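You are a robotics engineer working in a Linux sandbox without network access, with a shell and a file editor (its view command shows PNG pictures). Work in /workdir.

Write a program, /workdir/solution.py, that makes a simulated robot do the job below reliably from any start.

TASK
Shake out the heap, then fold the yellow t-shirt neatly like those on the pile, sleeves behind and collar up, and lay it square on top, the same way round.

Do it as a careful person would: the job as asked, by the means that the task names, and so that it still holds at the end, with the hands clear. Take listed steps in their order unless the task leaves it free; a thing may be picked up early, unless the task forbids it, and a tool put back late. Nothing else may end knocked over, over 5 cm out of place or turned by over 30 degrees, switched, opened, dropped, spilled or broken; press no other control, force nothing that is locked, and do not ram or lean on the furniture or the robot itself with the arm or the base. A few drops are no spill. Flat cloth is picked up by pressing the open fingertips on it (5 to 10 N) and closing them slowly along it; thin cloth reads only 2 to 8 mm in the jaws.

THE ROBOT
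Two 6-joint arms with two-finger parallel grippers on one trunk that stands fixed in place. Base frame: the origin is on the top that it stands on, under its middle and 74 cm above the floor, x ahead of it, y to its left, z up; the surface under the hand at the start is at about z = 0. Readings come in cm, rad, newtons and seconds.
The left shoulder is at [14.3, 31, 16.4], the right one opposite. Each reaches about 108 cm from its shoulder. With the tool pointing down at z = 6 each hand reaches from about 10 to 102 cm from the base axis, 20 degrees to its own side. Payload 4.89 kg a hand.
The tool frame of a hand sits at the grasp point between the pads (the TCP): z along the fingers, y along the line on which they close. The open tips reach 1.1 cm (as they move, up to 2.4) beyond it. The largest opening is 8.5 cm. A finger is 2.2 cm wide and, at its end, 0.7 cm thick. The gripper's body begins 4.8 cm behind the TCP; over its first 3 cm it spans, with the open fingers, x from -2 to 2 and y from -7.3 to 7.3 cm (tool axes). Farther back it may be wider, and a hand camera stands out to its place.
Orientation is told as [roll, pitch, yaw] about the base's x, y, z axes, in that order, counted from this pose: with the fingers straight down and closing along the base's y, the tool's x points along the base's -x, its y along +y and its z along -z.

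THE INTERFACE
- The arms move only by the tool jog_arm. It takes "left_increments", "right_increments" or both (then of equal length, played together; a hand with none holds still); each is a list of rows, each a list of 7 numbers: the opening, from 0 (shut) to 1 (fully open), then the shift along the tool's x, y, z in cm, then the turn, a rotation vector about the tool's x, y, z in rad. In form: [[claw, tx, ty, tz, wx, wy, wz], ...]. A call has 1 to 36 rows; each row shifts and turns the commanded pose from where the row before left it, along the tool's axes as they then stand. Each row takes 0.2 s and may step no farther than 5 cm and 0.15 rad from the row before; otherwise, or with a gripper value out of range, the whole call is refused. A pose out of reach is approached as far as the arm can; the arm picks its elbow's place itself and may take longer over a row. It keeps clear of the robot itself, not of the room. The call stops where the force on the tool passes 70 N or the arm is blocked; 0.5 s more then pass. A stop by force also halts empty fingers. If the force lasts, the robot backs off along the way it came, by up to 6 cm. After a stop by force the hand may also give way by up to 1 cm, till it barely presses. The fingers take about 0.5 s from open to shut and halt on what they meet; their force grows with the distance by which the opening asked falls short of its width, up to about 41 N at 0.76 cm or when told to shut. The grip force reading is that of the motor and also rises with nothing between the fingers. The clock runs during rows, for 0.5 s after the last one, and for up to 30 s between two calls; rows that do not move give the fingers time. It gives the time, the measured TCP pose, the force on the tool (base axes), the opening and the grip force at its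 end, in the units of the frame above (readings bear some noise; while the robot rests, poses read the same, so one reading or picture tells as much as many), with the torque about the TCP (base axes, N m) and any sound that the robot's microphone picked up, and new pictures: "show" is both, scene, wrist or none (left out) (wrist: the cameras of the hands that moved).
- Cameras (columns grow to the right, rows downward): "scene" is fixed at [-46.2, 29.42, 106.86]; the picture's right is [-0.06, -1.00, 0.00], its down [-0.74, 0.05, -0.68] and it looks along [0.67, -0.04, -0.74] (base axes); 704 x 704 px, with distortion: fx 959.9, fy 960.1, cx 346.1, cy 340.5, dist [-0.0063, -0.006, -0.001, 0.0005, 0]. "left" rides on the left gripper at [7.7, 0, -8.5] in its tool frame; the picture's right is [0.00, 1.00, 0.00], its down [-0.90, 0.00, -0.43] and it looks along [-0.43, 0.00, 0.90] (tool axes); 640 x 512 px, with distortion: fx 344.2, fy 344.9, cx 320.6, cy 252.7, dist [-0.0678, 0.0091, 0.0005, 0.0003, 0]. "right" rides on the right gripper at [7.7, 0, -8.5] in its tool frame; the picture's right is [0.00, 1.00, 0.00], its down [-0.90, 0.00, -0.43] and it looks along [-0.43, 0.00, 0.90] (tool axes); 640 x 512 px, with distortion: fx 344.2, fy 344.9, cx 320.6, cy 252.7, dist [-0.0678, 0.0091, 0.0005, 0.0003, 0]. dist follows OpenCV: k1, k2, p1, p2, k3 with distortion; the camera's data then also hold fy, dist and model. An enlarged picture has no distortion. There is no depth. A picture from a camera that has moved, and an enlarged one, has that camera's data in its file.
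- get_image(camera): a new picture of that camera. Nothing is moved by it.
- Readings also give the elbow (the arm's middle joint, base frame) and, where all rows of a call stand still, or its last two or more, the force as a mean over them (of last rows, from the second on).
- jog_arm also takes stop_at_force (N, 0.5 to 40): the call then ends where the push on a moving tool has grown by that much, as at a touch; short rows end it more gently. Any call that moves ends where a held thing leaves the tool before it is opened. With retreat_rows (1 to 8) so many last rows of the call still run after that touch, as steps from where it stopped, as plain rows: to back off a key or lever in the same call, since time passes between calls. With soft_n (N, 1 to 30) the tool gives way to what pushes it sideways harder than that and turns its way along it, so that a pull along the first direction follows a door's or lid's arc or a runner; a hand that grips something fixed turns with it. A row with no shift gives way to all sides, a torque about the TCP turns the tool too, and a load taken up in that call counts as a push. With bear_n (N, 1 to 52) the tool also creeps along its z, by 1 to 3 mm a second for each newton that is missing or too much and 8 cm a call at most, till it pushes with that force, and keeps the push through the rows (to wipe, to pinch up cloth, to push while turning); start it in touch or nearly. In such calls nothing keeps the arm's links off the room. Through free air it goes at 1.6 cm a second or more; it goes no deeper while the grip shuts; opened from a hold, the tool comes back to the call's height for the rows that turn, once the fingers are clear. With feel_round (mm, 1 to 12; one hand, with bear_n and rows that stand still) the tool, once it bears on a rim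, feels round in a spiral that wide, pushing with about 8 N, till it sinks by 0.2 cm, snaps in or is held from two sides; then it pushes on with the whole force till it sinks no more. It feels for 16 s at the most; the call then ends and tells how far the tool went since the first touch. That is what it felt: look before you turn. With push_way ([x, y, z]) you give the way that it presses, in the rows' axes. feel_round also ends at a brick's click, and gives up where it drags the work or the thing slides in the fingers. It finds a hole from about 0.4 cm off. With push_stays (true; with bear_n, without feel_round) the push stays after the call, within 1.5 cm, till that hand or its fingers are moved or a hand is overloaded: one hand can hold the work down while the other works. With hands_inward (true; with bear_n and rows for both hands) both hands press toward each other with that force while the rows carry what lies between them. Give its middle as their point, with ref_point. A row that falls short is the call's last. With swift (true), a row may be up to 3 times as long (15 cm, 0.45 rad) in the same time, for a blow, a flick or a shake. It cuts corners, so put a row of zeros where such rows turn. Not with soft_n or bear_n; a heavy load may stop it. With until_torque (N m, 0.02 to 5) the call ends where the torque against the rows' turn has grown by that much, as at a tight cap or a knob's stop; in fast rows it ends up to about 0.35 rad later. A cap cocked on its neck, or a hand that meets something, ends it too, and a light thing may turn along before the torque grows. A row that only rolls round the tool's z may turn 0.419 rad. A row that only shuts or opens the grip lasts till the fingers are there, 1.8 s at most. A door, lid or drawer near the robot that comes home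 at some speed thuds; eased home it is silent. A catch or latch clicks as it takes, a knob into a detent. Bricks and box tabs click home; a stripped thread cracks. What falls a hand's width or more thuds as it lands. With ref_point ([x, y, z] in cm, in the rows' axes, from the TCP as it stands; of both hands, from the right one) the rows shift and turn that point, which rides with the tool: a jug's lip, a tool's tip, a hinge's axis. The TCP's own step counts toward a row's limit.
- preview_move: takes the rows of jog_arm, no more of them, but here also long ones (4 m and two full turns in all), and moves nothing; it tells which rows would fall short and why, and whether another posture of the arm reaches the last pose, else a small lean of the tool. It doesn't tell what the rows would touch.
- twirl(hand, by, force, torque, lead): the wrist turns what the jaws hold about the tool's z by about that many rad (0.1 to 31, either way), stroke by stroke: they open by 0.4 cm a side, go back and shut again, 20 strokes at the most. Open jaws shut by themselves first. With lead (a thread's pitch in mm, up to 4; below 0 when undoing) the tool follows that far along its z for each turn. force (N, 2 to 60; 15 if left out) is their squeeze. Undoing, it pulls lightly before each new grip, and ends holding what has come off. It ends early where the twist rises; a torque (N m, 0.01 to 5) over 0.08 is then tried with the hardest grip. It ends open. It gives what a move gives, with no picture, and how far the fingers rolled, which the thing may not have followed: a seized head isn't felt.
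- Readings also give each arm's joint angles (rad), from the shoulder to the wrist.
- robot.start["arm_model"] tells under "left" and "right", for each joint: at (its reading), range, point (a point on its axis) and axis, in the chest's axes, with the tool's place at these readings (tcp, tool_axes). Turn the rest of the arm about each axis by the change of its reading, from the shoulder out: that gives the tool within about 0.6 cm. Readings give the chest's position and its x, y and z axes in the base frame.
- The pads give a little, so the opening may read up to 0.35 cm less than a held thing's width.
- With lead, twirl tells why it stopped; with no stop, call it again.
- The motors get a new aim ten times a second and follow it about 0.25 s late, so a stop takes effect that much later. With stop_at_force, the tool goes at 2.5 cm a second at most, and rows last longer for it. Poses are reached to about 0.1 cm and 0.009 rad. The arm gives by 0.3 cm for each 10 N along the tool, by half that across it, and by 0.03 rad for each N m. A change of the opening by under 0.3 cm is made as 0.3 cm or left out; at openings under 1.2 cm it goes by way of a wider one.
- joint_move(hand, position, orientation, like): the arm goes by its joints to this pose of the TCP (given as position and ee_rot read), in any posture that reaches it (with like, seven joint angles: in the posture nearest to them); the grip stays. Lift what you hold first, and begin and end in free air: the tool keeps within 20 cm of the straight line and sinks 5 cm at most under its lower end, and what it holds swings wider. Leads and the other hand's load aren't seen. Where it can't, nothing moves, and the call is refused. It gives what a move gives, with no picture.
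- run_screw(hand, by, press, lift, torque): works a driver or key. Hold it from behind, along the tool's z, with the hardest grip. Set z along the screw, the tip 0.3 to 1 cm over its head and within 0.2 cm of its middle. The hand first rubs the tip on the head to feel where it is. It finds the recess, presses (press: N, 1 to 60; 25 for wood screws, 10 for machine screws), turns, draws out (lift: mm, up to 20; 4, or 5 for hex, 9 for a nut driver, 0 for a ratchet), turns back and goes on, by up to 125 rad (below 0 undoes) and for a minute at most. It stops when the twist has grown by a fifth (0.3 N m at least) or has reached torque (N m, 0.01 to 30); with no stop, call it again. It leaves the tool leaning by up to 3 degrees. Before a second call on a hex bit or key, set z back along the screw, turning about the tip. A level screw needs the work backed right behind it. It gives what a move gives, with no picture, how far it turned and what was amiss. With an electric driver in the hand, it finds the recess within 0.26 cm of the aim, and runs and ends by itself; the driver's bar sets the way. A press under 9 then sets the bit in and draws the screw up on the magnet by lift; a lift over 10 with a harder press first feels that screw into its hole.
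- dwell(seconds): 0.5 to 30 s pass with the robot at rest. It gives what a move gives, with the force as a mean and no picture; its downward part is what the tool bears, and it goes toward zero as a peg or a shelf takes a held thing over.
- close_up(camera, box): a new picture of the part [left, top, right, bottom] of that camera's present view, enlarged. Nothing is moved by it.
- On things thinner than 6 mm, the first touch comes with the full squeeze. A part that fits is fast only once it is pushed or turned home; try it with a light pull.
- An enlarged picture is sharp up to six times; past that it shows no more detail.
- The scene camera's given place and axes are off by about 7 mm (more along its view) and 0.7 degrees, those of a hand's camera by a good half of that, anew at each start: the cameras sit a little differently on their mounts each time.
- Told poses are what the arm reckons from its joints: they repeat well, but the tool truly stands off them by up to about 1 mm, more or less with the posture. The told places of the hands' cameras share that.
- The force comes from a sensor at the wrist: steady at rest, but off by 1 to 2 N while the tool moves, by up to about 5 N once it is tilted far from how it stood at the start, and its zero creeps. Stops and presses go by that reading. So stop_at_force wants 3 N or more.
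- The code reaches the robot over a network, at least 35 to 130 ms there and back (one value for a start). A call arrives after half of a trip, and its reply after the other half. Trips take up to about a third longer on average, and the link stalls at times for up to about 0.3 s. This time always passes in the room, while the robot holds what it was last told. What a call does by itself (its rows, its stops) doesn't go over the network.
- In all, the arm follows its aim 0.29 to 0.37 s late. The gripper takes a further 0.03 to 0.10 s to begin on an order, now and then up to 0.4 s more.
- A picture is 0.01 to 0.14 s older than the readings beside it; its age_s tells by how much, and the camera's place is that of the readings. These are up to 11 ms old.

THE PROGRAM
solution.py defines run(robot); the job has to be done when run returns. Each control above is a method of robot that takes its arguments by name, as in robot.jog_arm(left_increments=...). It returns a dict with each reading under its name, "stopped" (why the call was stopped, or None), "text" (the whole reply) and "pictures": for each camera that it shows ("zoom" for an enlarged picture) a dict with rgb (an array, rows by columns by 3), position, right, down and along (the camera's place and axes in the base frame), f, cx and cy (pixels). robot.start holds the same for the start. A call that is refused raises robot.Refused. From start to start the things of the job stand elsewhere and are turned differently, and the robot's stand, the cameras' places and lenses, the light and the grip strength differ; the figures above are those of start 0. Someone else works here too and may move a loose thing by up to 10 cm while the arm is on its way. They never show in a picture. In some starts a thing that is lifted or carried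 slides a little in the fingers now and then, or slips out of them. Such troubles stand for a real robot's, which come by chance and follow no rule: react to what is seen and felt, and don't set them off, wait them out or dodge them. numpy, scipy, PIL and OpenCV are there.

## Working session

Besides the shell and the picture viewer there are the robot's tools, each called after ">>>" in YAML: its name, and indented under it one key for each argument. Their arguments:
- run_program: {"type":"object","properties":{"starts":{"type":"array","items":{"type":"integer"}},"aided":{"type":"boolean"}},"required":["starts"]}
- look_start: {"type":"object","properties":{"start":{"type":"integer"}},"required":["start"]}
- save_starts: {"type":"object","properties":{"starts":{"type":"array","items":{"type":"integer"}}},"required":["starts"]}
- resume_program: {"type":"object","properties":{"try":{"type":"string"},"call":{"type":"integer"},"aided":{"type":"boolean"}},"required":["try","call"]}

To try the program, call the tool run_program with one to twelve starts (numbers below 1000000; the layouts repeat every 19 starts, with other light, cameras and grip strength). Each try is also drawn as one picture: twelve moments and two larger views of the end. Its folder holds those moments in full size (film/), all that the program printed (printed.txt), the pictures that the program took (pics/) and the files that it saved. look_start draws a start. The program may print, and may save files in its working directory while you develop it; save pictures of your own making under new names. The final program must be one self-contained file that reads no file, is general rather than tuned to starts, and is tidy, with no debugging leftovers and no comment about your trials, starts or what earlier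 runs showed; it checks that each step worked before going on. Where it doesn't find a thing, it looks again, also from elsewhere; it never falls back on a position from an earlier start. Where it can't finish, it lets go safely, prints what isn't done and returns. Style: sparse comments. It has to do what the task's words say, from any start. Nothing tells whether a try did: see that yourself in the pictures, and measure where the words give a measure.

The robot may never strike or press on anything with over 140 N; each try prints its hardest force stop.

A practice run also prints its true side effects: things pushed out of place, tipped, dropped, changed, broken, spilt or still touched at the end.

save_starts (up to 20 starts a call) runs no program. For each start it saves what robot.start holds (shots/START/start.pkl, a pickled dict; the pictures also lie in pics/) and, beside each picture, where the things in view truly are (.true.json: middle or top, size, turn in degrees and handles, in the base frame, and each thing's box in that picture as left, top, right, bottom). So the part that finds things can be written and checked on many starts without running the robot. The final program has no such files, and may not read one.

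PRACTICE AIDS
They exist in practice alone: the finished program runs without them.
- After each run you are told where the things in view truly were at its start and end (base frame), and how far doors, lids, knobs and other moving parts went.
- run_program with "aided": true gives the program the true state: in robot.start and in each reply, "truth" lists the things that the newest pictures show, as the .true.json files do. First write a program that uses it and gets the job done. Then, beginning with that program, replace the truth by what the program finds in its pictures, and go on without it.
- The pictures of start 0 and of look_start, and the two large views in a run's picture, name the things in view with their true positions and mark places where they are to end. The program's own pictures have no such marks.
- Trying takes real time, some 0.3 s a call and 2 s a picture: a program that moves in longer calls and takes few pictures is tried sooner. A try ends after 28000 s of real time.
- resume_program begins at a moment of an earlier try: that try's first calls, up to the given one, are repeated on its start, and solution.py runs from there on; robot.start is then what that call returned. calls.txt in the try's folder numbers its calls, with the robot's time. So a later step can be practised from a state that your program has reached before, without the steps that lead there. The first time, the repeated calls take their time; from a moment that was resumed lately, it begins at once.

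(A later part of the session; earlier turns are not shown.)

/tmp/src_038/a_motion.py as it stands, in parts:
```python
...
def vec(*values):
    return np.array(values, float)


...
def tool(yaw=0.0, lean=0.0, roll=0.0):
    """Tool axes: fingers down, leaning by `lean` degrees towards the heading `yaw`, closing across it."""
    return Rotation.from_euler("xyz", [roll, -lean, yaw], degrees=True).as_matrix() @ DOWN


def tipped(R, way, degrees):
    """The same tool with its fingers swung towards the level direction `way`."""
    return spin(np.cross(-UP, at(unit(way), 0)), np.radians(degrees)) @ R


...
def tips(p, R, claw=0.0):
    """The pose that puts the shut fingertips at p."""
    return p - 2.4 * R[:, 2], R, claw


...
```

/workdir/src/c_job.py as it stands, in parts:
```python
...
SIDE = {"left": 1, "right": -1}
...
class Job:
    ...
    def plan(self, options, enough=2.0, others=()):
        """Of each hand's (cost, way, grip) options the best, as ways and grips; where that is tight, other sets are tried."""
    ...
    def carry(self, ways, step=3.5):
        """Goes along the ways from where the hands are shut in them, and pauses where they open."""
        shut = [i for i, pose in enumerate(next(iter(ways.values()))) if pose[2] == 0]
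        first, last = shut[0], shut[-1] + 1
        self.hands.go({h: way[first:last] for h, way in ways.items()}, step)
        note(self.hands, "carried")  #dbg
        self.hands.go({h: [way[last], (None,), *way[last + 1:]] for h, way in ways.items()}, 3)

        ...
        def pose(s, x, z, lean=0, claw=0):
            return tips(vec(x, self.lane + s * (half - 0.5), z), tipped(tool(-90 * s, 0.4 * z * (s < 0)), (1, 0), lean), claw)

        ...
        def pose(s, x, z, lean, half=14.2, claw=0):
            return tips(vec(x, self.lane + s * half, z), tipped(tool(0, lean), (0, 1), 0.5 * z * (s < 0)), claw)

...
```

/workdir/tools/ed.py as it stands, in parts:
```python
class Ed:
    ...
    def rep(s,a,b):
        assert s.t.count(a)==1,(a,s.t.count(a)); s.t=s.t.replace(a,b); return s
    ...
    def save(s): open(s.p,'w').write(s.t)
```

```bash
cd /workdir && sed -n 270,445p src/c_job.py
```

```text
    def pass_on(self, holder, taker, short=False):
        """Hangs the shirt up, shakes it and lays it in a line; the taker pinches the far end. Tells the line's length."""
        H, s, free = self.hands, SIDE[taker], OTHER[holder]
        ways = {holder: [(None,), H.backed(holder, 14)] + self.hoist(holder)}
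        if H.claw[free] == 0:
            ways[free] = [(H.position(free) - 6 * H.axes(free)[:, 2], None, 0.6), blend(H.pose(free), PARK[free], 0.7), PARK[free]]
        H.go(ways)
        self.shake([holder], 12)
        high, low = tool(-55 * SIDE[holder], 45), tool(-20 * SIDE[holder])
        if s < 0:
            way = [(vec(49, -11, 55), high), (vec(47, 37, 3.5), low)]
        elif short:
            way = [(vec(45, 18, 50), high), (vec(45, 14, 36), turned(high, low, 0.3)), (vec(51, -16, 3.5), low)]
        else:
            way = [(vec(44, 24, 55), high), (vec(52, -24, 3.5), low)]
        H.go({holder: way})
        note(H, "laid")  #dbg
        held = H.position(holder)[:2]
        if holder == taker:
            self.withdraw()
        H.travel({taker: (vec(50, 6 + 14 * s, 42), tool(0, -15), 1.0)})
        shirt = self.view(taker, 1.0).cloth()
        if not shirt:
            raise Trouble("the yellow shirt is not where it was laid")
        keep(H, shirt, "line")  #dbg
        reach = np.linalg.norm(shirt.outline - held, axis=1)
        end = self.take_corner(taker, shirt, reach - 0.12 * shirt.outline[:, 0])
        print("    length", np.linalg.norm(end - held).round(1))  #dbg
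        return np.linalg.norm(end - held)

    def lay_across(self):
        """Lifts the shirt by the two corners held, draws it taut, shakes it and lays it out towards the far side."""
        H = self.hands
        span = min(np.linalg.norm(H.position("left") - H.position("right")), 52)
        left = float(np.clip(self.pile_edge(15, 34) + 43, 37, max(37, H.walls[1] - 17)))
        H.go({h: [H.backed(h, 10), (vec(44, left - 3 - span * (s < 0), 50), tool(-50 * s, 10), 0)] for h, s in SIDE.items()})
        H.play(H.trace({"right": [(vec(44, left - 58, 50),)]}, 1), stop_at_force=4)
        note(H, "taut")  #dbg
        span = H.position("left")[1] - H.position("right")[1] - 1
        self.shake(HANDS, 10)
        options = {}
        for h, s in SIDE.items():
            y, end = left - span * (s < 0), H.walls[0] - 10.5
            options[h] = []
            for (first, x), yaw, last in product(((-25, 25), (-25, 28), (-10, 31)), (30, 10), (25, 10)):
                near = tipped(tool(-30 * s), (1, 0), first)
                way = [(vec(x, y - 3, 37), near, 0), (vec(x + 2, y - 3, 30), near, 0), (vec(end, y, 3.5), tipped(tool(-yaw * s), (1, 0), last), 0)]
                way.insert(2, blend(way[1], way[2], 0.7))
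                options[h].append(((x - 25) / 2 + abs(yaw - 30) / 40 + abs(last - 25) / 30, way, None))
        H.go(self.plan(options, 1.5)[0])
        note(H, "across")  #dbg
        self.creased = False

    def shake_out(self, hand):
        """From the corner that this hand holds to the lowest one, till the two lie far apart; then out onto the table."""
        for _ in range(3):
            if self.pass_on(hand, OTHER[hand]) > 46:
                break
            hand = OTHER[hand]
        self.lay_across()

    def lay_by_shoulders(self, shirt, ends, half):
        """Lifts the shirt by its shoulders, shakes it and draws it down with the collar near; tells whether they were in reach."""
        H = self.hands

        def pose(s, x, z, lean=0, claw=0):
            return tips(vec(x, self.lane + s * (half - 0.5), z), tipped(tool(-90 * s, 0.4 * z * (s < 0)), (1, 0), lean), claw)

        options = {}
        for h, s in SIDE.items():
            inward = shirt.inward(ends[s], 3)
            options[h] = []
            for off, lean in product((0, -20, 20, -40, 40), (0, 15, -15, 30, -30)):
                grip = Grip(ends[s] + 0.9 * inward, tool(heading(inward) - 90 * s + off, lean), inward)
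                options[h].append((abs(off) / 20 + abs(lean) / 25, grip.way() + [pose(s, 38, 48)], grip))
        try:
            grips = self.plan(options)[1]
        except Trouble:
            return False
        self.pinch(grips, force=7)
        length = HEM[0] + 2.4 - 0.58 * half
        far = min(H.walls[0] - 8, length + 14.5)
        H.go({h: [H.backed(h, 10), pose(s, 38, length + 8)] for h, s in SIDE.items()})
        self.shake(HANDS, 8)
        self.carry({h: [pose(s, far, length + 5, 25), pose(s, far, length + 1.5, 25), pose(s, 36, 21, -10), pose(s, 22, 5, -36), pose(s, 17.5, 1.8, -45),
                        pose(s, 17.5, 1.8, -45, 0.3), pose(s, 17.5, 4, -47, 0.3), pose(s, 24, 11, -40, 0.3)] for h, s in SIDE.items()}, 4.8)
        return True

    def lay_by_hem(self, corners):
        """Lifts the shirt by its hem, shakes it and draws it out from the robot, so that collar and sleeves trail flat."""
        H = self.hands
        hem = Frame(corners[-1], -perp(corners[1] - corners[-1]))
        inset = max(2.0, (max(corners[1][0], corners[-1][0]) - H.walls[0] + 6.5) / hem.axis[0])

        def pose(s, x, z, lean, half=14.2, claw=0):
            return tips(vec(x, self.lane + s * half, z), tipped(tool(0, lean), (0, 1), 0.5 * z * (s < 0)), claw)

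        options = {}
        for h, s in SIDE.items():
            centre = corners[s] - inset * hem.axis - 0.7 * s * hem.side
            grips = [(abs(off) / 20 + lean / 30, Grip(centre, tool(heading(hem.axis) + off, lean), -s * hem.side, 2.1))
                     for off, lean in product((0, 15, -15), (0, 15, 21, 27, 34))]
            options[h] = [(cost, grip.way(), grip) for cost, grip in grips]
        self.pinch(self.plan(options)[1])
        length, end = HEM[0] - inset, H.walls[0] - 3.5 - inset
        H.go({h: [H.backed(h, 10), pose(s, 36, length + 8, -10)] for h, s in SIDE.items()})
        self.shake(HANDS, 8)
        # The opened fingers brush outward, which lays the gripped corners flat.
        self.carry({h: [pose(s, 17.5, length + 6, -28), pose(s, 18, length + 1.5, -28), pose(s, 36, 25, 0), pose(s, end - 3, 5, 28), pose(s, end, 1.5, 32),
                        pose(s, end, 1.5, 32, claw=0.3), pose(s, end, 1.5, 32, 18.5, 0.3), pose(s, end - 5, 9, 32, 18.5, 0.3)] for h, s in SIDE.items()}, 4.8)

    def spread(self, shirt, anew):
        """Works on the shirt till it lies flat on its front with the collar near; gives its shape and frame."""
        H, last = self.hands, []
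        while H.now["time_s"] < PATIENCE:
            neck = shirt.area > 600 and find_neck(shirt)
            face_up = shoulders = None
            loose = not self.creased and (len(last) < 4 or "shake" in last[-4:])
            if neck:
                frame, side = neck
                a, b = frame.local(shirt.blots).T
                face_up = np.sum((a > 4) & (a < 22) & (np.abs(b) < 9)) > 8 * Plan.SCALE ** 2
                flat = not face_up and (last[-1] == "shoulders" if last else not anew) and lies_flat(shirt, frame)
                if flat and abs(heading(flat.axis)) < 7 and abs(flat.origin[1] - self.lane) < 4:
                    return shirt, flat
                shoulders = loose and last[-1:] != ["shoulders"] and find_shoulders(shirt, frame, side)
            hem = loose and last[-2:] != ["hem", "hem"] and find_hem(shirt)
            step = "shake"
            if face_up:
                # Which hand holds which sleeve decides the face that comes to lie up.
                side = side or -1
                hand = "left" if side < 0 else "right"
                self.take_corner(hand, shirt, -np.linalg.norm(shirt.outline - frame.place(mirrored(CUFF, side)), axis=1))
                self.shake_out(hand)
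            elif shoulders and self.lay_by_shoulders(shirt, *shoulders):
                step = "shoulders"
            elif hem:
                self.lay_by_hem(hem)
                step = "hem"
            elif last and last[-1] != "shake" and self.take_pair(shirt):
                self.lay_across()
            elif shirt.area < 340 or H.pile.outside(at(shirt.middle, 0)) < 2:
                self.pass_on(self.take_heap(shirt), "left", short=True)
                self.shake_out("left")
            else:
                self.take_sleeve(shirt, "left")
                self.shake_out("left")
            last.append(step)
            shirt = self.look()
        raise Trouble("the shirt would not lie flat")

    # ------------------------------------------------------------ folding

    @staticmethod
    def turning(crease, s, edges, sleeve):
        """Options for taking the shirt's side at one of the (cost, place) edges and turning it over the crease."""
        out, options = s * crease.side, []
        tools = [(cost, R, 2.1) for cost, R in closing_along(out, (0, -20, 20, -40, 40), (0, -15, 15, -30, 30) if sleeve else (0, 15, 21, 27))]
        if sleeve:
            tools += [(cost + 3, R, 0.0) for cost, R in closing_along(crease.axis, (0,), (0, -20, 20))]
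        low = (2.3 if sleeve else 1.6) + 0.8 * (s > 0)
        for (cost, R, sweep), (extra, edge) in product(tools, edges):
            grip = Grip(edge - (1.0 if sweep else 2.2) * out, R, -out, sweep, 1.2 if sleeve else 0.7)
            r = (grip.centre - crease.origin) @ out - sweep
            pivot = grip.centre - (sweep + r) * out
            r = max(r, 3.5)
            arc = [(r * u, 1.2 + r * z) for u, z in ((0.87, 0.42), (0.5, 0.8), (0, 1), (-0.38, 0.87), (-0.77, 0.5))]
            arc += [(-r - 0.3, low + 0.5), (-r, low)]
            for share in (1, 0.5, 0):
                way = [tips(at(pivot + u * out, z), tipped(R, out, share * roll)) for (u, z), roll in zip(arc, (-5, 0, 8, 16, 24, 32, 35))]
                # The opened fingers brush on, which lays the gripped edge flat.
                way += [tips(at(pivot - (r + u) * out, low + z), way[-1][1], 0.3) for u, z in ((0, 0), (3, 0.5), (4, 8))]
                options.append((cost + (1 - share) * (1 if sleeve else 3) + extra, grip.way() + way, grip))
        return options
```

```bash
cd /workdir && cat src/b_see.py; cat src/dbg.py; cat /tmp/hem.py; cat tools/b.sh tools/mk.sh tools/dry.py
```

```text
# ---------------------------------------------------------------- seeing

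def project(picture, points):
    d = np.asarray(points, float) - picture["position"]
    depth = np.maximum(d @ picture["along"], 1e-3)
    x, y = np.clip(d @ picture["right"] / depth, -2, 2), np.clip(d @ picture["down"] / depth, -2, 2)
    if picture.get("dist") is not None:
        k1, k2, p1, p2, k3 = picture["dist"]
        r = x * x + y * y
        gain = 1 + r * (k1 + r * (k2 + r * k3))
        x, y = x * gain + 2 * p1 * x * y + p2 * (r + 2 * x * x), y * gain + p1 * (r + 2 * y * y) + 2 * p2 * x * y
    return np.stack([picture["cx"] + picture["f"] * x, picture["cy"] + picture.get("fy", picture["f"]) * y], -1)


def tidy(mask, operation, radius):
    disk = cv2.getStructuringElement(cv2.MORPH_ELLIPSE, (2 * int(radius) + 1,) * 2)
    return cv2.morphologyEx(mask.astype(np.uint8), operation, disk) > 0


def largest(mask):
    count, labels, stats, _ = cv2.connectedComponentsWithStats(mask.astype(np.uint8))
    return labels == 1 + np.argmax(stats[1:, cv2.CC_STAT_AREA]) if count > 1 else mask


def along(points, step):
    """Evenly spaced points on a line through the given ones."""
    points = np.asarray(points, float)
    run = np.r_[0, np.cumsum(np.linalg.norm(np.diff(points, axis=0), axis=1))]
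    marks = np.linspace(0, run[-1], max(2, int(run[-1] / step) + 1))
    return np.stack([np.interp(marks, run, column) for column in points.T], -1)


class Frame:
    """Level coordinates (a, b): a along `axis` from `origin`, b to its left."""

    def __init__(self, origin, axis):
        self.origin, self.axis, self.side = np.asarray(origin, float), unit(axis), perp(unit(axis))

    def place(self, ab):
        return self.origin + np.asarray(ab, float) @ np.array([self.axis, self.side])

    def local(self, xy):
        return (np.asarray(xy) - self.origin) @ np.array([self.axis, self.side]).T

    def moved(self, a=0.0, b=0.0, degrees=0.0):
        return Frame(self.place((a, b)), direction(heading(self.axis) + degrees))


class Plan:
    """A picture redrawn as a map of the level plane at height z; x runs up the map and y to its left."""
    SCALE = 6
    CORNER = vec(72, 85)
    SIZE = (80, 145)

    def __init__(self, picture, z, walls):
        self.picture, self.z, self.eye = picture, z, np.asarray(picture["position"])
        rows, columns = np.indices((self.SIZE[0] * self.SCALE, self.SIZE[1] * self.SCALE))
        self.xy = self.place(np.stack([columns, rows], -1))
        coarse = self.place(np.stack(np.meshgrid(*(np.arange(n) * self.SCALE + (self.SCALE - 1) / 2 for n in self.SIZE[::-1])), -1))
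        uv = project(picture, np.dstack([coarse, np.full(self.SIZE, z)])).astype(np.float32)
        uv = cv2.resize(uv, None, fx=self.SCALE, fy=self.SCALE, interpolation=cv2.INTER_LINEAR)
        height, width = picture["rgb"].shape[:2]
        rgb = cv2.remap(np.ascontiguousarray(picture["rgb"]), uv[..., 0], uv[..., 1], cv2.INTER_LINEAR).astype(np.float32)
        self.seen = (uv[..., 0] > 1) & (uv[..., 0] < width - 2) & (uv[..., 1] > 1) & (uv[..., 1] < height - 2)
        self.table = self.seen & (self.xy[..., 0] > -4) & (self.xy < walls + 1).all(-1)
        smooth = cv2.GaussianBlur(rgb, (0, 0), 0.8) + 4
        some = smooth[::4, ::4][self.table[::4, ::4]]
        plain = some[(some.min(-1) > 0.55 * some.max(-1)) & (some[:, 1] > 70)]
        self.colour = smooth / (np.median(plain, 0) if len(plain) > 50 else np.ones(3) * smooth.max()).astype(np.float32)

    def place(self, pixels):
        return self.CORNER - np.asarray(pixels, float)[..., ::-1] / self.SCALE

    def pixel(self, xy):
        return ((self.CORNER - np.asarray(xy)) * self.SCALE)[..., ::-1]

    def sample(self, image, xy):
        where = np.moveaxis(self.pixel(xy)[..., ::-1], -1, 0)
        return ndimage.map_coordinates(np.asarray(image, np.float32), where, order=1, mode="nearest")

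    def raised(self, xy, z):
        """Where things that the plan shows at xy are if their height is z."""
        return self.eye[:2] + (xy - self.eye[:2]) * (self.eye[2] - z) / (self.eye[2] - self.z)

    def lowered(self, xy, z):
        return self.eye[:2] + (xy - self.eye[:2]) * (self.eye[2] - self.z) / (self.eye[2] - z)

    def yellow(self):
        red, green, blue = np.moveaxis(self.colour, -1, 0)
        return tidy(self.table & (blue < 0.55 * green) & (red < 1.6 * green) & (green > 0.14), cv2.MORPH_OPEN, 1)

    def cloth(self):
        """The yellow shirt with its print, or None."""
        yellow = self.yellow()
        yellow &= largest(tidy(yellow, cv2.MORPH_CLOSE, self.SCALE))
        if yellow.sum() < 60 * self.SCALE ** 2:
            return None
        dark = (self.colour[..., 1] < 0.5) & tidy(yellow, cv2.MORPH_CLOSE, 3 * self.SCALE)
        whole = largest(tidy(yellow | dark, cv2.MORPH_CLOSE, 1))
        blots = tidy(dark & ~yellow, cv2.MORPH_OPEN, 0.6 * self.SCALE)
        return Shape(self, largest(tidy(yellow | blots, cv2.MORPH_CLOSE, 1) & whole), blots)

    def coloured(self):
        """The largest garment-sized patch of one strong colour other than the shirt's, or None."""
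        tint = np.log(self.colour)
        tint -= tint.mean(-1, keepdims=True)
        strong = self.table & (np.linalg.norm(tint, axis=-1) > 0.3) & (self.colour.max(-1) > 0.25) & ~tidy(self.yellow(), cv2.MORPH_DILATE, 3)
        _, labels, stats, _ = cv2.connectedComponentsWithStats(tidy(strong, cv2.MORPH_OPEN, 2 * self.SCALE).astype(np.uint8))
        patch = largest((stats[:, 2:4].max(1) < 40 * self.SCALE)[labels])
        if patch.sum() < 60 * self.SCALE ** 2:
            return None
        hue = np.median(tint[patch], 0)
        share = tint @ (hue / (hue @ hue))
        alike = self.table & (share > 0.5) & (np.linalg.norm(tint - share[..., None] * hue, axis=-1) < 0.3) & (self.colour.max(-1) > 0.2)
        return Shape(self, largest(tidy(alike & tidy(patch, cv2.MORPH_DILATE, self.SCALE), cv2.MORPH_OPEN, 3)))

    def walls(self):
        """Where the table ends ahead and to the left: at a dark joint, or else where the view ends."""
        light = np.where(self.seen & ~tidy(self.yellow(), cv2.MORPH_DILATE, 15), np.log(self.colour.mean(-1)), np.nan)[::-1, ::-1]
        x, y = self.xy[::-1, 0, 0], self.xy[0, ::-1, 1]
        ends = []
        for places, strip in ((x, light[:, (y > -25) & (y < 40)]), (y, light[(x > 22) & (x < 56)].T)):
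            usable = (places > 45) & (np.isfinite(strip).mean(1) > 0.2)
            places, profile = places[usable], np.nanmedian(strip[usable], 1)
            depth = ndimage.grey_closing(profile, 3 * self.SCALE) - profile
            first = np.argmax(depth > 0.1)
            ends.append(places[first + np.argmax(depth[first:first + 9])] if depth.max() > 0.1 else places[-1])
        return vec(*ends)


class Shape:
    """A patch on a plan."""

    def __init__(self, plan, mask, blots=None):
        contour = max(cv2.findContours(mask.astype(np.uint8), cv2.RETR_EXTERNAL, cv2.CHAIN_APPROX_NONE)[0], key=len)
        self.plan, self.mask = plan, cv2.fillPoly(np.zeros(mask.shape, np.uint8), [contour], 1) > 0
        edge = ndimage.gaussian_filter1d(plan.place(contour[:, 0]), 1.2, axis=0, mode="wrap")
        edge = edge[::1 if cv2.contourArea(edge.astype(np.float32), True) > 0 else -1]
        self.outline = along(np.vstack([edge, edge[:1]]), 0.25)[:-1]
        self.points = plan.xy[::2, ::2][self.mask[::2, ::2]]
        self.area, self.middle = self.mask.sum() / plan.SCALE ** 2, self.points.mean(0)
        self.blots = None if blots is None else plan.xy[blots & self.mask]
        self.whole = plan.sample(tidy(plan.seen, cv2.MORPH_ERODE, 3), self.outline).min() > 0.5
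        inner, outer = (cv2.distanceTransform(m.astype(np.uint8), cv2.DIST_L2, 5) for m in (self.mask, ~self.mask))
        self.depth = (inner - outer) / plan.SCALE

    def inside(self, xy):
        """How far places lie within the outline."""
        return self.plan.sample(self.depth, xy)

    def nearest(self, xy):
        return self.outline[np.argmin(np.linalg.norm(self.outline - xy, axis=1))]

    def inward(self, xy, radius=4.0):
        return unit(self.points[np.linalg.norm(self.points - xy, axis=1) < radius].mean(0) - xy)

    def farthest(self, way):
        return self.outline[np.argmax(self.outline @ way)]

    def sharpness(self, span=6):
        """How far the outline turns outward at each of its points."""
        before, after = unit(self.outline - np.roll(self.outline, span, 0)), unit(np.roll(self.outline, -span, 0) - self.outline)
        return np.arctan2(before[:, 0] * after[:, 1] - before[:, 1] * after[:, 0], (before * after).sum(1))

    def corners(self):
        sharpness = self.sharpness(10)
        return self.outline[(sharpness > 0.6) & (sharpness == ndimage.maximum_filter1d(sharpness, 25, mode="wrap"))]

    def corner(self, xy, radius):
        """Index of the sharpest point of the outline near a place."""
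        off = np.linalg.norm(self.outline - xy, axis=1)
        return int(np.argmax(np.where(off < off.min() + radius, self.sharpness(), -9)))

    def fit(self, frame, model):
        """The frame, shifted and turned so that the model's points lie on the outline."""
        change = least_squares(lambda m: self.inside(frame.moved(*(m - 10)).place(model)), np.full(3, 10.0), loss="cauchy",
                               f_scale=0.7, diff_step=0.01, x_scale=(1, 1, 3), max_nfev=15).x
        return frame.moved(*(change - 10))

    def misfit(self, frame, model):
        return np.abs(self.inside(frame.place(model))).mean()

    def match(self, model, first, second):
        """Misfit and frame of the best place, heading away from the robot, for a piece of outline between two corners."""
        span, frames = np.linalg.norm(second - first), []
        for i in range(0, len(self.outline), 2):
            ahead = np.roll(self.outline, -i, 0)[:int(6 * span)]
            j = np.argmax(np.linalg.norm(ahead - ahead[0], axis=1) > span)
            axis = direction(heading(ahead[j] - ahead[0]) - heading(second - first))
            frames.append(Frame(ahead[0], axis).moved(*-first))

        def misfit(frames):
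            return np.sqrt((np.minimum(np.abs(self.inside(np.array([f.place(model) for f in frames]))), 2) ** 2).mean(1))

        frames = [f for f in frames if f.axis[0] > -0.2] or frames
        frames = [self.fit(frames[i], model) for i in np.argsort(misfit(frames))[:6]]
        blunt = np.maximum(0, 0.7 - self.sharpness())
        scores = misfit(frames) + [0.5 * sum(blunt[self.corner(f.place(p), 1.5)] for p in (first, second)) for f in frames]
        return scores.min(), frames[np.argmin(scores)]


# ---------------------------------------------------------------- the shirt and the pile

# Half the outline of the flat shirt as (a, b): a down from the line of the neck points, b to the side.
NAPE, NECK, SHOULDER, CUFF, CUFF_END, ARMPIT, HEM = (np.array(p, float) for p in (
    (1.6, 0), (0, 5.5), (5.7, 15.4), (13.5, 26.2), (21.4, 20.2), (19, 17.2), (47, 17.2)))


def mirrored(ab, side):
    return np.asarray(ab) * (1, side)


def both_sides(ab):
    return np.vstack([ab, mirrored(ab, -1)])


COLLAR = both_sides(along([NAPE, (1.2, 3), NECK, NECK + 0.65 * (SHOULDER - NECK)], 0.7))
YOKE = both_sides(along([NAPE, (1.2, 3), NECK, SHOULDER], 0.7))
ARM = np.vstack([along([(0.9, 2.5), NECK, NECK + 0.3 * (SHOULDER - NECK)], 0.5),
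                 along([NECK, SHOULDER, CUFF, CUFF + 0.7 * (CUFF_END - CUFF)], 1.0)])


def find_neck(shape):
    """The frame of the neck and the side of the sleeve that showed it (0 if the collar or the hem did); or None."""
    found = [(*shape.match(COLLAR, NECK, mirrored(NECK, -1)), 0),
             (*shape.match(ARM, CUFF, NECK), 1),
             (*shape.match(mirrored(ARM, -1), mirrored(NECK, -1), mirrored(CUFF, -1)), -1)]
    print("    neck fits", [round(float(f[0]), 2) for f in found])  #dbg
    misfit, frame, side = min(found, key=lambda f: f[0])
    if misfit < 0.52:
        return frame, side
    hem = find_hem(shape)
    if not hem:
        return None
    frame = Frame((hem[1] + hem[-1]) / 2, -perp(hem[1] - hem[-1]))
    a, b = frame.local(shape.outline).T
    frame = shape.fit(frame.moved(a.min(), np.mean(flanks(shape, frame, [a.min() + 4]))), YOKE)
    print("    yoke", round(shape.misfit(frame, YOKE), 2))  #dbg
    return (frame, 0) if shape.misfit(frame, YOKE) < 0.7 else None


def find_shoulders(shape, frame, side):
    """Places on the shoulders, by side, found along the outline from the neck points, and their b; or None."""
    outline, sharpness = shape.outline, shape.sharpness()
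    first = side or 1
    necks = {first: shape.corner(frame.place(mirrored(NECK, first)), 1.5)}
    ahead = (necks[first] + first * np.arange(70)) % len(outline)
    ahead = ahead[np.abs(np.linalg.norm(outline[ahead] - outline[ahead[0]], axis=1) - 2 * NECK[1]) < 2.2]
    if not len(ahead):
        return None
    necks[-first] = ahead[np.argmax(sharpness[ahead])]
    ways = {s: outline[(neck - s * np.arange(90)) % len(outline)] for s, neck in necks.items()}
    # A shoulder close to the far edge may lie under its sleeve; then both are taken nearer to the neck.
    for reach in np.arange(9, 4, -0.5):
        ends = {s: way[np.argmax(np.linalg.norm(way - way[0], axis=1) > reach)] for s, way in ways.items()}
        if max(end[0] for end in ends.values()) < outline[:, 0].max() - 7.5:
            break
    return (ends, NECK[1] + 0.87 * reach) if 0.75 < np.linalg.norm(ends[1] - ends[-1]) / (2 * NECK[1] + 1.75 * reach) < 1.2 else None


def find_hem(shape):
    """The corners of a straight edge of the hem's length at the far side, by side; or None."""
    ends = {s: shape.farthest(vec(1, 0.8 * s)) for s in (1, -1)}
    straight = np.abs(shape.inside(np.linspace(ends[1], ends[-1], 9))).max() < 2.5
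    return ends if straight and shape.area > 1000 and -9 < np.linalg.norm(ends[1] - ends[-1]) - 2 * HEM[1] < 4 else None


def flanks(shape, frame, stations):
    """The b of the right and the left edge at these values of a."""
    a, b = frame.local(shape.outline).T
    near = np.abs(a - np.reshape(stations, (-1, 1))) < 0.5
    return np.where(near, b, 99).min(1), np.where(near, b, -99).max(1)


def lies_flat(shape, frame):
    """The frame of the whole shirt if its body lies spread out, or None. The sleeves may be turned under."""
    stations = np.arange(25, 43.0)
    frame = shape.fit(frame, COLLAR)
    for _ in range(2):
        frame = frame.moved(degrees=np.degrees(np.median(np.mean(flanks(shape, frame, stations), 0) / stations)))
    right, left = flanks(shape, frame, stations)
    a, b = frame.local(shape.outline).T
    hem = a[(a > 30) & (np.abs(b) < 13)]
    print("    flat? widths", (left - right)[::4].round(1), "middles", ((left + right) / 2)[::4].round(1), "collar %.2f" % np.abs(shape.inside(frame.place(COLLAR))).mean(), "hem", np.percentile(hem, [0, 100]).round(1) if len(hem) else None, "sleeves", b.min().round(1), b.max().round(1), frame.origin.round(1), round(heading(frame.axis), 1))  #dbg
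    wide = (left - right > 2 * HEM[1] - stations / 9).all() and np.abs(left + right).max() < 2.4
    long = len(hem) and hem.min() > HEM[0] - 2.5 and np.ptp(hem) < 2.5
    return frame if wide and long and shape.misfit(frame, COLLAR) < 0.8 else None


def height_of(above, aside):
    """The height of a flat top that two shapes show, from the edge that is turned away from the second view."""
    normals = -unit(np.roll(aside.outline, -4, 0) - np.roll(aside.outline, 4, 0)) @ np.array([[0, 1], [-1, 0]])
    edge = aside.outline[normals @ unit(above.plan.eye[:2] - aside.plan.eye[:2]) > 0.7]
    heights = np.arange(1, 16, 0.1)
    return heights[np.argmin([np.median(np.abs(above.inside(above.plan.lowered(aside.plan.raised(edge, z), z)))) for z in heights])]


class Pile:
    """The top shirt of the pile: its frame (from the middle towards the collar), length, width and height."""

    RIM = 0.5  # the rounded, shaded edge that the colour patch leaves out

    def __init__(self, shape):
        middle, _, angle = cv2.minAreaRect(shape.outline.astype(np.float32))
        frames = [Frame(middle, direction(angle + turn)) for turn in (0, 90, 180, 270)]
        frame = max(frames, key=lambda f: self.collar_likeness(shape, f))
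        for _ in range(2):
            a, b = frame.local(shape.outline).T
            flank = (a > 0.8 * a.min()) & (a < 0.55 * a.max())
            sides = [theilslopes(b[flank & (s * b > 0)], a[flank & (s * b > 0)])[:2] for s in (1, -1)]
            slope, shift = np.mean(sides, 0)
            rear, front = np.median(a[(a < 0) & (np.abs(b) < 0.7 * b.max())]), np.percentile(a, 98.5)
            frame = frame.moved((rear + front) / 2, shift, np.degrees(slope))
        self.frame, self.shape, self.top = frame, shape, shape.plan.z + 1.5 * self.RIM
        self.length, self.width = front - rear + 2 * self.RIM, sides[0][1] - sides[1][1] + 2 * self.RIM

    @staticmethod
    def collar_likeness(shape, frame):
        """How clearly a dark seam runs in an arc at this end."""
        light, front = np.log(shape.plan.colour.mean(-1)), np.percentile(frame.local(shape.outline)[:, 0], 90)
        arc = np.array([direction(degrees) for degrees in range(120, 241, 5)])
        centres = np.array(list(product(front + np.arange(-2, 2, 0.25), np.arange(-1.5, 1.6, 0.5))))[:, None]
        inner, seam, outer = (shape.plan.sample(light, frame.place(centres + radius * arc)) for radius in (5.4, 6.3, 7.2))
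        return np.median(np.minimum(inner, outer) - seam, axis=1).max()

    def outside(self, points):
        """Distance of points in space from the pile."""
        beyond = np.abs(self.frame.local(points[..., :2])) - vec(self.length, self.width) / 2
        beyond = np.concatenate([beyond, points[..., 2:] - self.top], -1)
        return np.linalg.norm(np.maximum(beyond, 0), axis=-1) + np.minimum(beyond.max(-1), 0)


import pickle, time
T0 = time.time()
COUNT = [0]
def euler(R): return Rotation.from_matrix(R @ DOWN).as_euler("xyz", degrees=True).round(0)
def note(H, tag):
    L = H.now
    print(f"[{time.time()-T0:.0f}|{L['time_s']:.0f}] {tag}", *[f"{h[0]}{np.round(L[h+'_position'],1).tolist()} F{L[h+'_force']} w{L[h+'_width']}" for h in HANDS])
def tell(H):
    for t in H.truth or []:
        if t["name"].startswith("yellow"):
            print("    truth H", t["own_corners"][:2], "S", t["own_corners"][2:], "N", t["neck"], "open", t["lies_open"], "top", t["top_z"], *(("box", t["corners"]) if t["lies_open"] < 0.33 and t["centre"][2] > 6 else ()))
        if t["name"].startswith("folded blue") and t["centre"] != getattr(H, "blue", None):
            H.blue = t["centre"]; print("    truth blue", t["centre"], t["yaw"] + 90)
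def keep(H, shape, tag):
    if not shape: return
    COUNT[0] += 1
    plan = shape.plan
    name = f"v{COUNT[0]:02d}_{tag}"
    pickle.dump(dict(plan.picture, truth=H.truth, walls=H.walls), open(name + ".pkl", "wb"))
    im = np.clip(plan.colour * 190, 0, 255).astype(np.uint8)[..., ::-1].copy()
    cv2.polylines(im, [plan.pixel(shape.outline).round().astype(np.int32)], True, (0, 160, 0), 1)
    if H.pile:
        box = H.pile.frame.place(np.array([(1, 1), (1, -1), (-1, -1), (-1, 1)]) * (H.pile.length / 2, H.pile.width / 2))
        cv2.polylines(im, [plan.pixel(plan.lowered(box, plan.z if tag == "end" else H.pile.top)).round().astype(np.int32)], True, (255, 0, 255), 1)
    for t in H.truth or []:
        if t["name"].startswith("yellow"):
            for s, p in zip("HHSSN", t["own_corners"] + [t["neck"]]):
                u = plan.pixel(np.array(p[:2])).round().astype(int)
                cv2.circle(im, tuple(u.tolist()), 2, (255, 0, 0), -1); cv2.putText(im, s, tuple((u + 3).tolist()), 0, 0.45, (255, 0, 0), 1)
    cv2.imwrite(name + ".png", im[30:450, 160:780])
    print(f"  {name} area {shape.area:.0f}"); tell(H)
def why(H, paths):
    N = "base sh up el fore w1 w2 w3 palm cam box heel tips".split(); r = Arm.RADII; best = (99,)
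    x, y = H.walls + (-1.5, 1.2)
    rails = np.array([[(*end, z), (x, y, z)] for end in ((x, -90), (-50, y)) for z in (13, 17)])
    F = {h: H.follow(h, [paths.get(h) or [H.pose(h)]]) for h in HANDS}
    def see(g, *tag):
        nonlocal best
        i = int(np.argmin(g))
        if g[i] < best[0]: best = (round(float(g[i]), 1), *tag, i)
    for h in paths:
        L = F[h][0][0]
        for k in range(1, 13):
            w4 = lambda g: np.minimum(g, 4 * g - 1.5); see(w4((H.walls + (-1, 1.5) - L[:, k, :, :2] - r[k]).min((1, 2))), h, "wall", N[k]); see(w4(gap(L[:, k:k+1], r[k:k+1], rails, np.full(4, 3.0))), h, "rail", N[k]); see(gap(L[:, k:k+1], r[k:k+1], MAST, MAST_RADII), h, "mast", N[k])
            if H.pile: see((H.pile.outside(L[:, k, :1] + np.linspace(0, 1, 5)[:, None] * (L[:, k, 1:] - L[:, k, :1]) - UP * H.load * (k < 3)) - r[k]).min(1), h, "pile", N[k])
            if 3 <= k < 11: see((L[:, k, :, 2] - r[k]).min(1) + 1.5, h, "table", N[k])
            if k >= 6: see(gap(L[:, k:k+1], r[k:k+1] + Arm.GUARD[k - 6], L[:, :3], r[:3]), h, "own", N[k])
            if k >= 8: see(gap(L[:, k:k+1], r[k:k+1] + Arm.FOREARM_GUARD[k - 8], L[:, 4:5], r[4:5]), h, "ownfore", N[k])
        see(F[h][1] + 0.05, h, "joint/reach")
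    A, B = F["left"][0][0], F["right"][0][0]
    if H.apart(A, B) < best[0]:
        for a in range(13):
            for b in range(13):
                see(gap(A[:, a:a+1], r[a:a+1], B[:, b:b+1], r[b:b+1]) - Arm.BERTH[a] - Arm.BERTH[b], "arms", N[a] + "-" + N[b])
    return best
import sys,glob,pickle,os; sys.path.insert(0,'/workdir/tools')
from fake import *
S=module(); os.chdir('/tmp/fk'); S.keep=lambda *a:None; S.note=lambda *a:None
pic=pickle.load(open('/workdir/runs/038_start93/v01_pile.pkl','rb'))
for walls,lane in (((64.2,54.8),18.5),((63.6,54.8),19.3),((64.2,65),18.5),((64.2,65),24),((63.5,75),24)):
  for corners in ({1:(58.8,lane+14),-1:(58.3,lane-18)},{1:(58,lane+17),-1:(58,lane-17)},{1:(61.5,lane+17),-1:(60.5,lane-17)},{1:(52,lane+15),-1:(44,lane-17)}):
    F=Fake(S,17); J=S.Job(F); H=J.hands; H.walls=np.array(walls); H.pile=S.Pile(S.Plan(pic,5.8,H.walls).coloured()); J.lane=lane
    H.travel({"left":(S.vec(42,lane-1,50),S.tool(0,-14),1.0),"right":S.PARK["right"]})
    print(walls,lane,corners)
    try: J.lay_by_hem({k:np.array(v) for k,v in corners.items()})
    except S.Trouble as t: print('   TROUBLE',t)
#!/bin/bash
cd /workdir; tools/mk.sh src/a_motion.py src/b_see.py src/dbg.py src/c_job.py
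#!/bin/bash
cd /workdir; cat "$@" > solution.py; python3 -m py_compile solution.py
"""dry.py starts... : runs solution.py on a kinematic stand-in with an idealised shirt."""
import sys,os,pickle,json,glob,time,io,contextlib,traceback; sys.path.insert(0,'/workdir/tools')
from fake import *
S=module(); os.makedirs('/tmp/fk',exist_ok=True); os.chdir('/tmp/fk'); S.keep=lambda *a:None; S.note=lambda *a:None
WALL={**{k:55.5 for k in (7,9,10,11,12,13,14,17,18)},**{k:65.3 for k in (1,3,4,5,6,8,15,16)},0:75,2:75}
GUESS={5:((20.6,-13.8),14.7),7:((14.4,-22.2),-8.2),9:((14.3,-20.7),-4.8)}
def layout(s):
    T={t['name']:t for f in glob.glob(f'/workdir/shots/{s}/pics/*.true.json') for t in json.load(open(f))['things']}
    b=T.get('folded blue t-shirt'); c,d=(b['centre'][:2],b['yaw']+90) if b else GUESS[s]
    return np.array(T['yellow t-shirt']['centre'][:2]),S.Frame(c,S.direction(d))
Y=(160,120,25); BW=float(os.environ.get('BW',20))
half=np.array([S.NAPE,(1.2,3),S.NECK,S.SHOULDER,S.CUFF,S.CUFF_END,S.ARMPIT,S.HEM-(2,0)]); full=np.vstack([half,half[::-1]*(1,-1)])
def one(s):
    heap,PF=layout(s); st=dict(cloth=[heap+9*S.direction(a) for a in range(0,360,20)],z=5,n=0)
    def draw(F):
        w=WALL[s]; out=[([(63.7,-90),(64.3,-90),(64.3,90),(63.7,90)],0,(100,90,80)),([(0,w-.3),(70,w-.3),(70,w+.3),(0,w+.3)],0,(100,90,80))]
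        out.append((PF.place([(-12.2,-10.75),(10,-10.75),(12.2,-5.5),(11,0),(12.2,5.5),(10,10.75),(-12.2,10.75)]),6.2,(50,75,130)))
        out.append((PF.place([(11.5,0)+r*S.direction(a) for r,A in ((6,range(100,261,10)),(6.6,range(260,99,-10))) for a in A]),6.2,(40,60,104)))
        return out+[(st['cloth'],st['z'],Y)]+([(PF.place([(-3,-3),(3,-3),(3,3),(-3,3)]),8,(50,45,30))] if st['z']==8 else [])
    F=Fake(S,s,draw); J=S.Job
    class T(J):
        def shake(self,hands,d):
            J.shake(self,hands,d)
            if len(hands)==1: st['pending']=hands[0]
        def view(self,hand,z=0.6):
            h=st.pop('pending',None)
            if h:
                E=self.hands.position(h)[:2] if self.hands.claw[h]==0 else np.array([51,-16.]); st['n']+=1
                w=S.unit(np.array([2,-48.]) if E[1]>10 else np.array([-7,48.])); G=S.Frame(E,w)
                st['cloth']=G.place([(0,2),(10,9),(26,11),(27,0),(26,-11),(10,-9),(0,-2)] if st['n']==1 else [(0,1),(35,10),(50,-2),(35,-10),(0,-1)] if st['n']==2 else [(0,1),(25,10),(40,5),(53,7),(51,-8),(30,-10),(0,-1)]); st['z']=1
            return J.view(self,hand,z)
        def lay_across(self):
            J.lay_across(self); L,R=[(self.hands.position(h)+2.4*self.hands.axes(h)[:,2])[:2] for h in S.HANDS]
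            G=S.Frame(L+(0,2),S.direction(S.heading(R-L)-S.heading(S.mirrored(S.HEM,-1)-S.CUFF))).moved(*-S.CUFF)
            st['cloth']=G.place(np.vstack([half[:5],[S.mirrored(S.HEM,-1)],half[6::-1]*(1,-1)]))
        def lay_by_shoulders(self,*a):
            r=J.lay_by_shoulders(self,*a); st['G']=S.Frame((11.5,self.lane),S.direction(0)); ab=st['ab']=S.along(np.vstack([full,full[:1]]),.3); ab[ab[:,0]>44.9,0]=47; ab[:,1]=np.clip(ab[:,1],-BW,BW); st['cloth']=st['G'].place(ab); return r
        def lay_by_hem(self,*a):
            J.lay_by_hem(self,*a); st['G']=S.Frame((14.5,self.lane),S.direction(0)); ab=st['ab']=S.along(np.vstack([full,full[:1]]),.3); ab[ab[:,0]>44.9,0]=46.5; ab[:,1]=np.clip(ab[:,1],-BW,BW); st['cloth']=st['G'].place(ab)
        def fold_side(self,sh,fr,s_):
            r=J.fold_side(self,sh,fr,s_); ab=st["ab"]=S.along(st["ab"],.3); ab[:,1]=s_*np.minimum(s_*ab[:,1],10.5-0.078*ab[:,0]); st["cloth"]=st["G"].place(ab); return r
        def look(self,z=.6):
            if z==2: st['ab'][:,0]=np.minimum(st['ab'][:,0],22.5); st['cloth']=st['G'].place(st['ab']); st['z']=2
            return J.look(self,z)
        def hanging_middle(self,l): st["hm"]=st.get("hm",-2.0)+1; return st["hm"]
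        def check_stack(self,*a):
            st['cloth']=PF.place([(-12,-10.5),(12,-10.5),(12,10.5),(-12,10.5)]); st['z']=8; return J.check_stack(self,*a)
    for name in 'survey take_heap pass_on lay_across lay_by_shoulders lay_by_hem fold_side fold_up stack check_stack'.split():
        def wrapd(f,name=name):
            def g(self,*a,**k): print(f'@{F.st["time_s"]:.0f} {name}'); return f(self,*a,**k)
            return g
        setattr(T,name,wrapd(getattr(T,name)))
    S.Job=T; t=time.time()
    try: S.run(F)
    except Exception: traceback.print_exc(file=sys.stdout)
    finally: S.Job=J
    print('lane',round(st['G'].origin[1],1) if 'G' in st else None,'time',round(F.st['time_s']),'cpu',round(time.time()-t))
quiet='-q' in sys.argv
for s in [int(a) for a in sys.argv[1:] if a!='-q']:
    print('=====',s); buf=io.StringIO()
    with contextlib.redirect_stdout(buf): one(s)
    at=''
    for l in buf.getvalue().splitlines():
        if not quiet: print(l); continue
        if l.startswith('@'): at=l; continue
        if 'choose' in l and float(l.split()[2])>0.9 and float(l.split()[4])<6: continue
        if l.startswith('    ') and 'choose' not in l and 'File' not in l: continue
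        print(at,l)
```

```bash
cd /workdir && python - <<'EOF'
import sys; sys.path.insert(0,'tools')
from ed import Ed
e=Ed('c_job.py')
e.rep('''        def pose(s, x, z, lean, half=14.2, claw=0):
            return tips(vec(x, self.lane + s * half, z), tipped(tool(0, lean), (0, 1), 0.5 * z * (s < 0)), claw)
''','''        def pose(s, x, z, lean, yaw=0, half=14.2, claw=0):
            return tips(vec(x, self.lane + s * half, z), tipped(tool(yaw, lean), (0, 1), 0.5 * z * (s < 0)), claw)
''')
e.rep('''        # The opened fingers brush outward, which lays the gripped corners flat.
        self.carry({h: [pose(s, 17.5, length + 6, -28), pose(s, 18, length + 1.5, -28), pose(s, 36, 25, 0), pose(s, end - 3, 5, 28), pose(s, end, 1.5, 32),
                        pose(s, end, 1.5, 32, claw=0.3), pose(s, end, 1.5, 32, 18.5, 0.3), pose(s, end - 5, 9, 32, 18.5, 0.3)] for h, s in SIDE.items()}, 4.8)
''','''        for h, s in SIDE.items():
            options[h] = []
            for near, yaw, lean, brush in product((17.5, 19.5), (0, 10, -10, 20, -20), (32, 38), (18.5, 17)):
                way = [pose(s, near, length + 6, -28), pose(s, near + 0.5, length + 1.5, -28), pose(s, 36, 25, 0), pose(s, end - 3, 5, lean - 4, yaw)]
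                # The opened fingers brush outward, which lays the gripped corners flat.
                way += [pose(s, end - back, z, lean, yaw, half, claw)
                        for back, z, half, claw in ((0, 1.5, 14.2, 0), (0, 1.5, 14.2, 0.3), (0, 1.5, brush, 0.3), (5, 9, brush - 3, 0.3))]
                options[h].append(((near - 17.5) / 2 + abs(yaw) / 15 + (lean - 32) / 8 + (18.5 - brush) / 1.5, way, None))
        self.carry(self.plan(options, 1.0)[0], 4.8)
''')
e.save()
EOF
tools/b.sh; python /tmp/hem.py 2>&1 | cut -c1-170
```

```text
(64.2, 54.8) 18.5 {1: (58.8, 32.5), -1: (58.3, 0.5)}
    choose: room 2.3 cost 1.8
    choose: room 1.4 cost 0.7
(64.2, 54.8) 18.5 {1: (58, 35.5), -1: (58, 1.5)}
    choose: room 1.8 cost 2.1
    choose: room 1.4 cost 0.7
(64.2, 54.8) 18.5 {1: (61.5, 35.5), -1: (60.5, 1.5)}
    choose: room 2.4 cost 2.8
    choose: room 1.5 cost 0.7
(64.2, 54.8) 18.5 {1: (52, 33.5), -1: (44, 1.5)}
    choose: room 3.4 cost 0.0
    choose: room 1.4 cost 0.7
(63.6, 54.8) 19.3 {1: (58.8, 33.3), -1: (58.3, 1.3000000000000007)}
    choose: room 2.2 cost 2.0
    choose: room 0.9 cost 0.9
  tight 0.9 (0.9, 'left', 'rail', 'w1', 3)
(63.6, 54.8) 19.3 {1: (58, 36.3), -1: (58, 2.3000000000000007)}
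    choose: room 2.4 cost 2.5
    choose: room 0.9 cost 0.9
  tight 0.9 (0.9, 'left', 'rail', 'w1', 3)
(63.6, 54.8) 19.3 {1: (61.5, 36.3), -1: (60.5, 2.3000000000000007)}
    choose: room 2.4 cost 2.8
    choose: room 1.0 cost 0.7
(63.6, 54.8) 19.3 {1: (52, 34.3), -1: (44, 2.3000000000000007)}
    choose: room 2.8 cost 0.0
    choose: room 0.9 cost 0.9
  tight 0.9 (0.9, 'left', 'rail', 'w1', 3)
(64.2, 65) 18.5 {1: (58.8, 32.5), -1: (58.3, 0.5)}
    choose: room 2.3 cost 1.8
    choose: room 1.4 cost 0.0
(64.2, 65) 18.5 {1: (58, 35.5), -1: (58, 1.5)}
    choose: room 3.1 cost 1.8
    choose: room 1.4 cost 0.0
(64.2, 65) 18.5 {1: (61.5, 35.5), -1: (60.5, 1.5)}
    choose: room 2.4 cost 2.0
    choose: room 1.7 cost 0.0
(64.2, 65) 18.5 {1: (52, 33.5), -1: (44, 1.5)}
    choose: room 3.4 cost 0.0
    choose: room 1.4 cost 0.0
(64.2, 65) 24 {1: (58.8, 38), -1: (58.3, 6)}
    choose: room 2.3 cost 1.8
    choose: room -0.7 cost 12.0
   TROUBLE the arms cannot reach there
(64.2, 65) 24 {1: (58, 41), -1: (58, 7)}
    choose: room 3.1 cost 1.8
    choose: room -0.7 cost 12.0
   TROUBLE the arms cannot reach there
(64.2, 65) 24 {1: (61.5, 41), -1: (60.5, 7)}
    choose: room 2.4 cost 2.0
    choose: room -0.3 cost 9.4
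   TROUBLE the arms cannot reach there
(64.2, 65) 24 {1: (52, 39), -1: (44, 7)}
    choose: room 3.4 cost 0.0
    choose: room -0.7 cost 12.0
   TROUBLE the arms cannot reach there
(63.5, 75) 24 {1: (58.8, 38), -1: (58.3, 6)}
    choose: room 2.1 cost 2.0
    choose: room -0.7 cost 12.0
   TROUBLE the arms cannot reach there
(63.5, 75) 24 {1: (58, 41), -1: (58, 7)}
    choose: room 2.4 cost 1.8
    choose: room -0.7 cost 12.0
   TROUBLE the arms cannot reach there
(63.5, 75) 24 {1: (61.5, 41), -1: (60.5, 7)}
    choose: room 2.4 cost 2.0
    choose: room -0.2 cost 8.4
  tight -0.2 (-0.2, 'left', 'ownfore', 'cam', 3)
(63.5, 75) 24 {1: (52, 39), -1: (44, 7)}
    choose: room 2.7 cost 0.0
    choose: room -0.7 cost 12.0
   TROUBLE the arms cannot reach there
```

```bash
cd /workdir && python - <<'EOF'
import sys; sys.path.insert(0,'tools')
from ed import Ed
e=Ed('c_job.py')
e.rep('''            for near, yaw, lean, brush in product((17.5, 19.5), (0, 10, -10, 20, -20), (32, 38), (18.5, 17)):
                way = [pose(s, near, length + 6, -28), pose(s, near + 0.5, length + 1.5, -28), pose(s, 36, 25, 0), pose(s, end - 3, 5, lean - 4, yaw)]
''','''            for first, yaw, lean, brush in product((0, 12, -12, 24, -24), (0, 10, -10, 20, -20), (32, 38), (18.5, 17)):
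                way = [pose(s, 17.5, length + 6, -28, first), pose(s, 18, length + 1.5, -28, first), pose(s, 36, 25, 0), pose(s, end - 3, 5, lean - 4, yaw)]
''')
e.rep('''((near - 17.5) / 2 + abs(yaw) / 15''','''(abs(first) / 25 + abs(yaw) / 15''')
e.save()
EOF
tools/b.sh; python /tmp/hem.py 2>&1 | cut -c1-170 | tail -38
```

```text
(64.2, 65) 18.5 {1: (61.5, 35.5), -1: (60.5, 1.5)}
    choose: room 2.4 cost 2.0
    choose: room 1.7 cost 0.0
(64.2, 65) 18.5 {1: (52, 33.5), -1: (44, 1.5)}
    choose: room 3.4 cost 0.0
    choose: room 1.4 cost 0.0
(64.2, 65) 24 {1: (58.8, 38), -1: (58.3, 6)}
    choose: room 2.3 cost 1.8
    choose: room 0.2 cost 4.9
  tight 0.2 (0.2, 'left', 'ownfore', 'cam', 3)
(64.2, 65) 24 {1: (58, 41), -1: (58, 7)}
    choose: room 3.1 cost 1.8
    choose: room 0.2 cost 4.9
  tight 0.2 (0.2, 'left', 'ownfore', 'cam', 3)
(64.2, 65) 24 {1: (61.5, 41), -1: (60.5, 7)}
    choose: room 2.4 cost 2.0
    choose: room 0.5 cost 2.7
  tight 0.5 (0.5, 'left', 'ownfore', 'cam', 3)
(64.2, 65) 24 {1: (52, 39), -1: (44, 7)}
    choose: room 3.4 cost 0.0
    choose: room 0.2 cost 4.9
  tight 0.2 (0.2, 'left', 'ownfore', 'cam', 3)
(63.5, 75) 24 {1: (58.8, 38), -1: (58.3, 6)}
    choose: room 2.1 cost 2.0
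    choose: room 0.2 cost 4.9
  tight 0.2 (0.2, 'left', 'ownfore', 'cam', 3)
(63.5, 75) 24 {1: (58, 41), -1: (58, 7)}
    choose: room 2.4 cost 1.8
    choose: room 0.2 cost 4.9
  tight 0.2 (0.2, 'left', 'ownfore', 'cam', 3)
(63.5, 75) 24 {1: (61.5, 41), -1: (60.5, 7)}
    choose: room 2.4 cost 2.0
    choose: room 0.6 cost 1.9
  tight 0.6 (0.6, 'left', 'ownfore', 'cam', 3)
(63.5, 75) 24 {1: (52, 39), -1: (44, 7)}
    choose: room 2.7 cost 0.0
    choose: room 0.2 cost 4.9
  tight 0.2 (0.2, 'left', 'ownfore', 'cam', 3)
```

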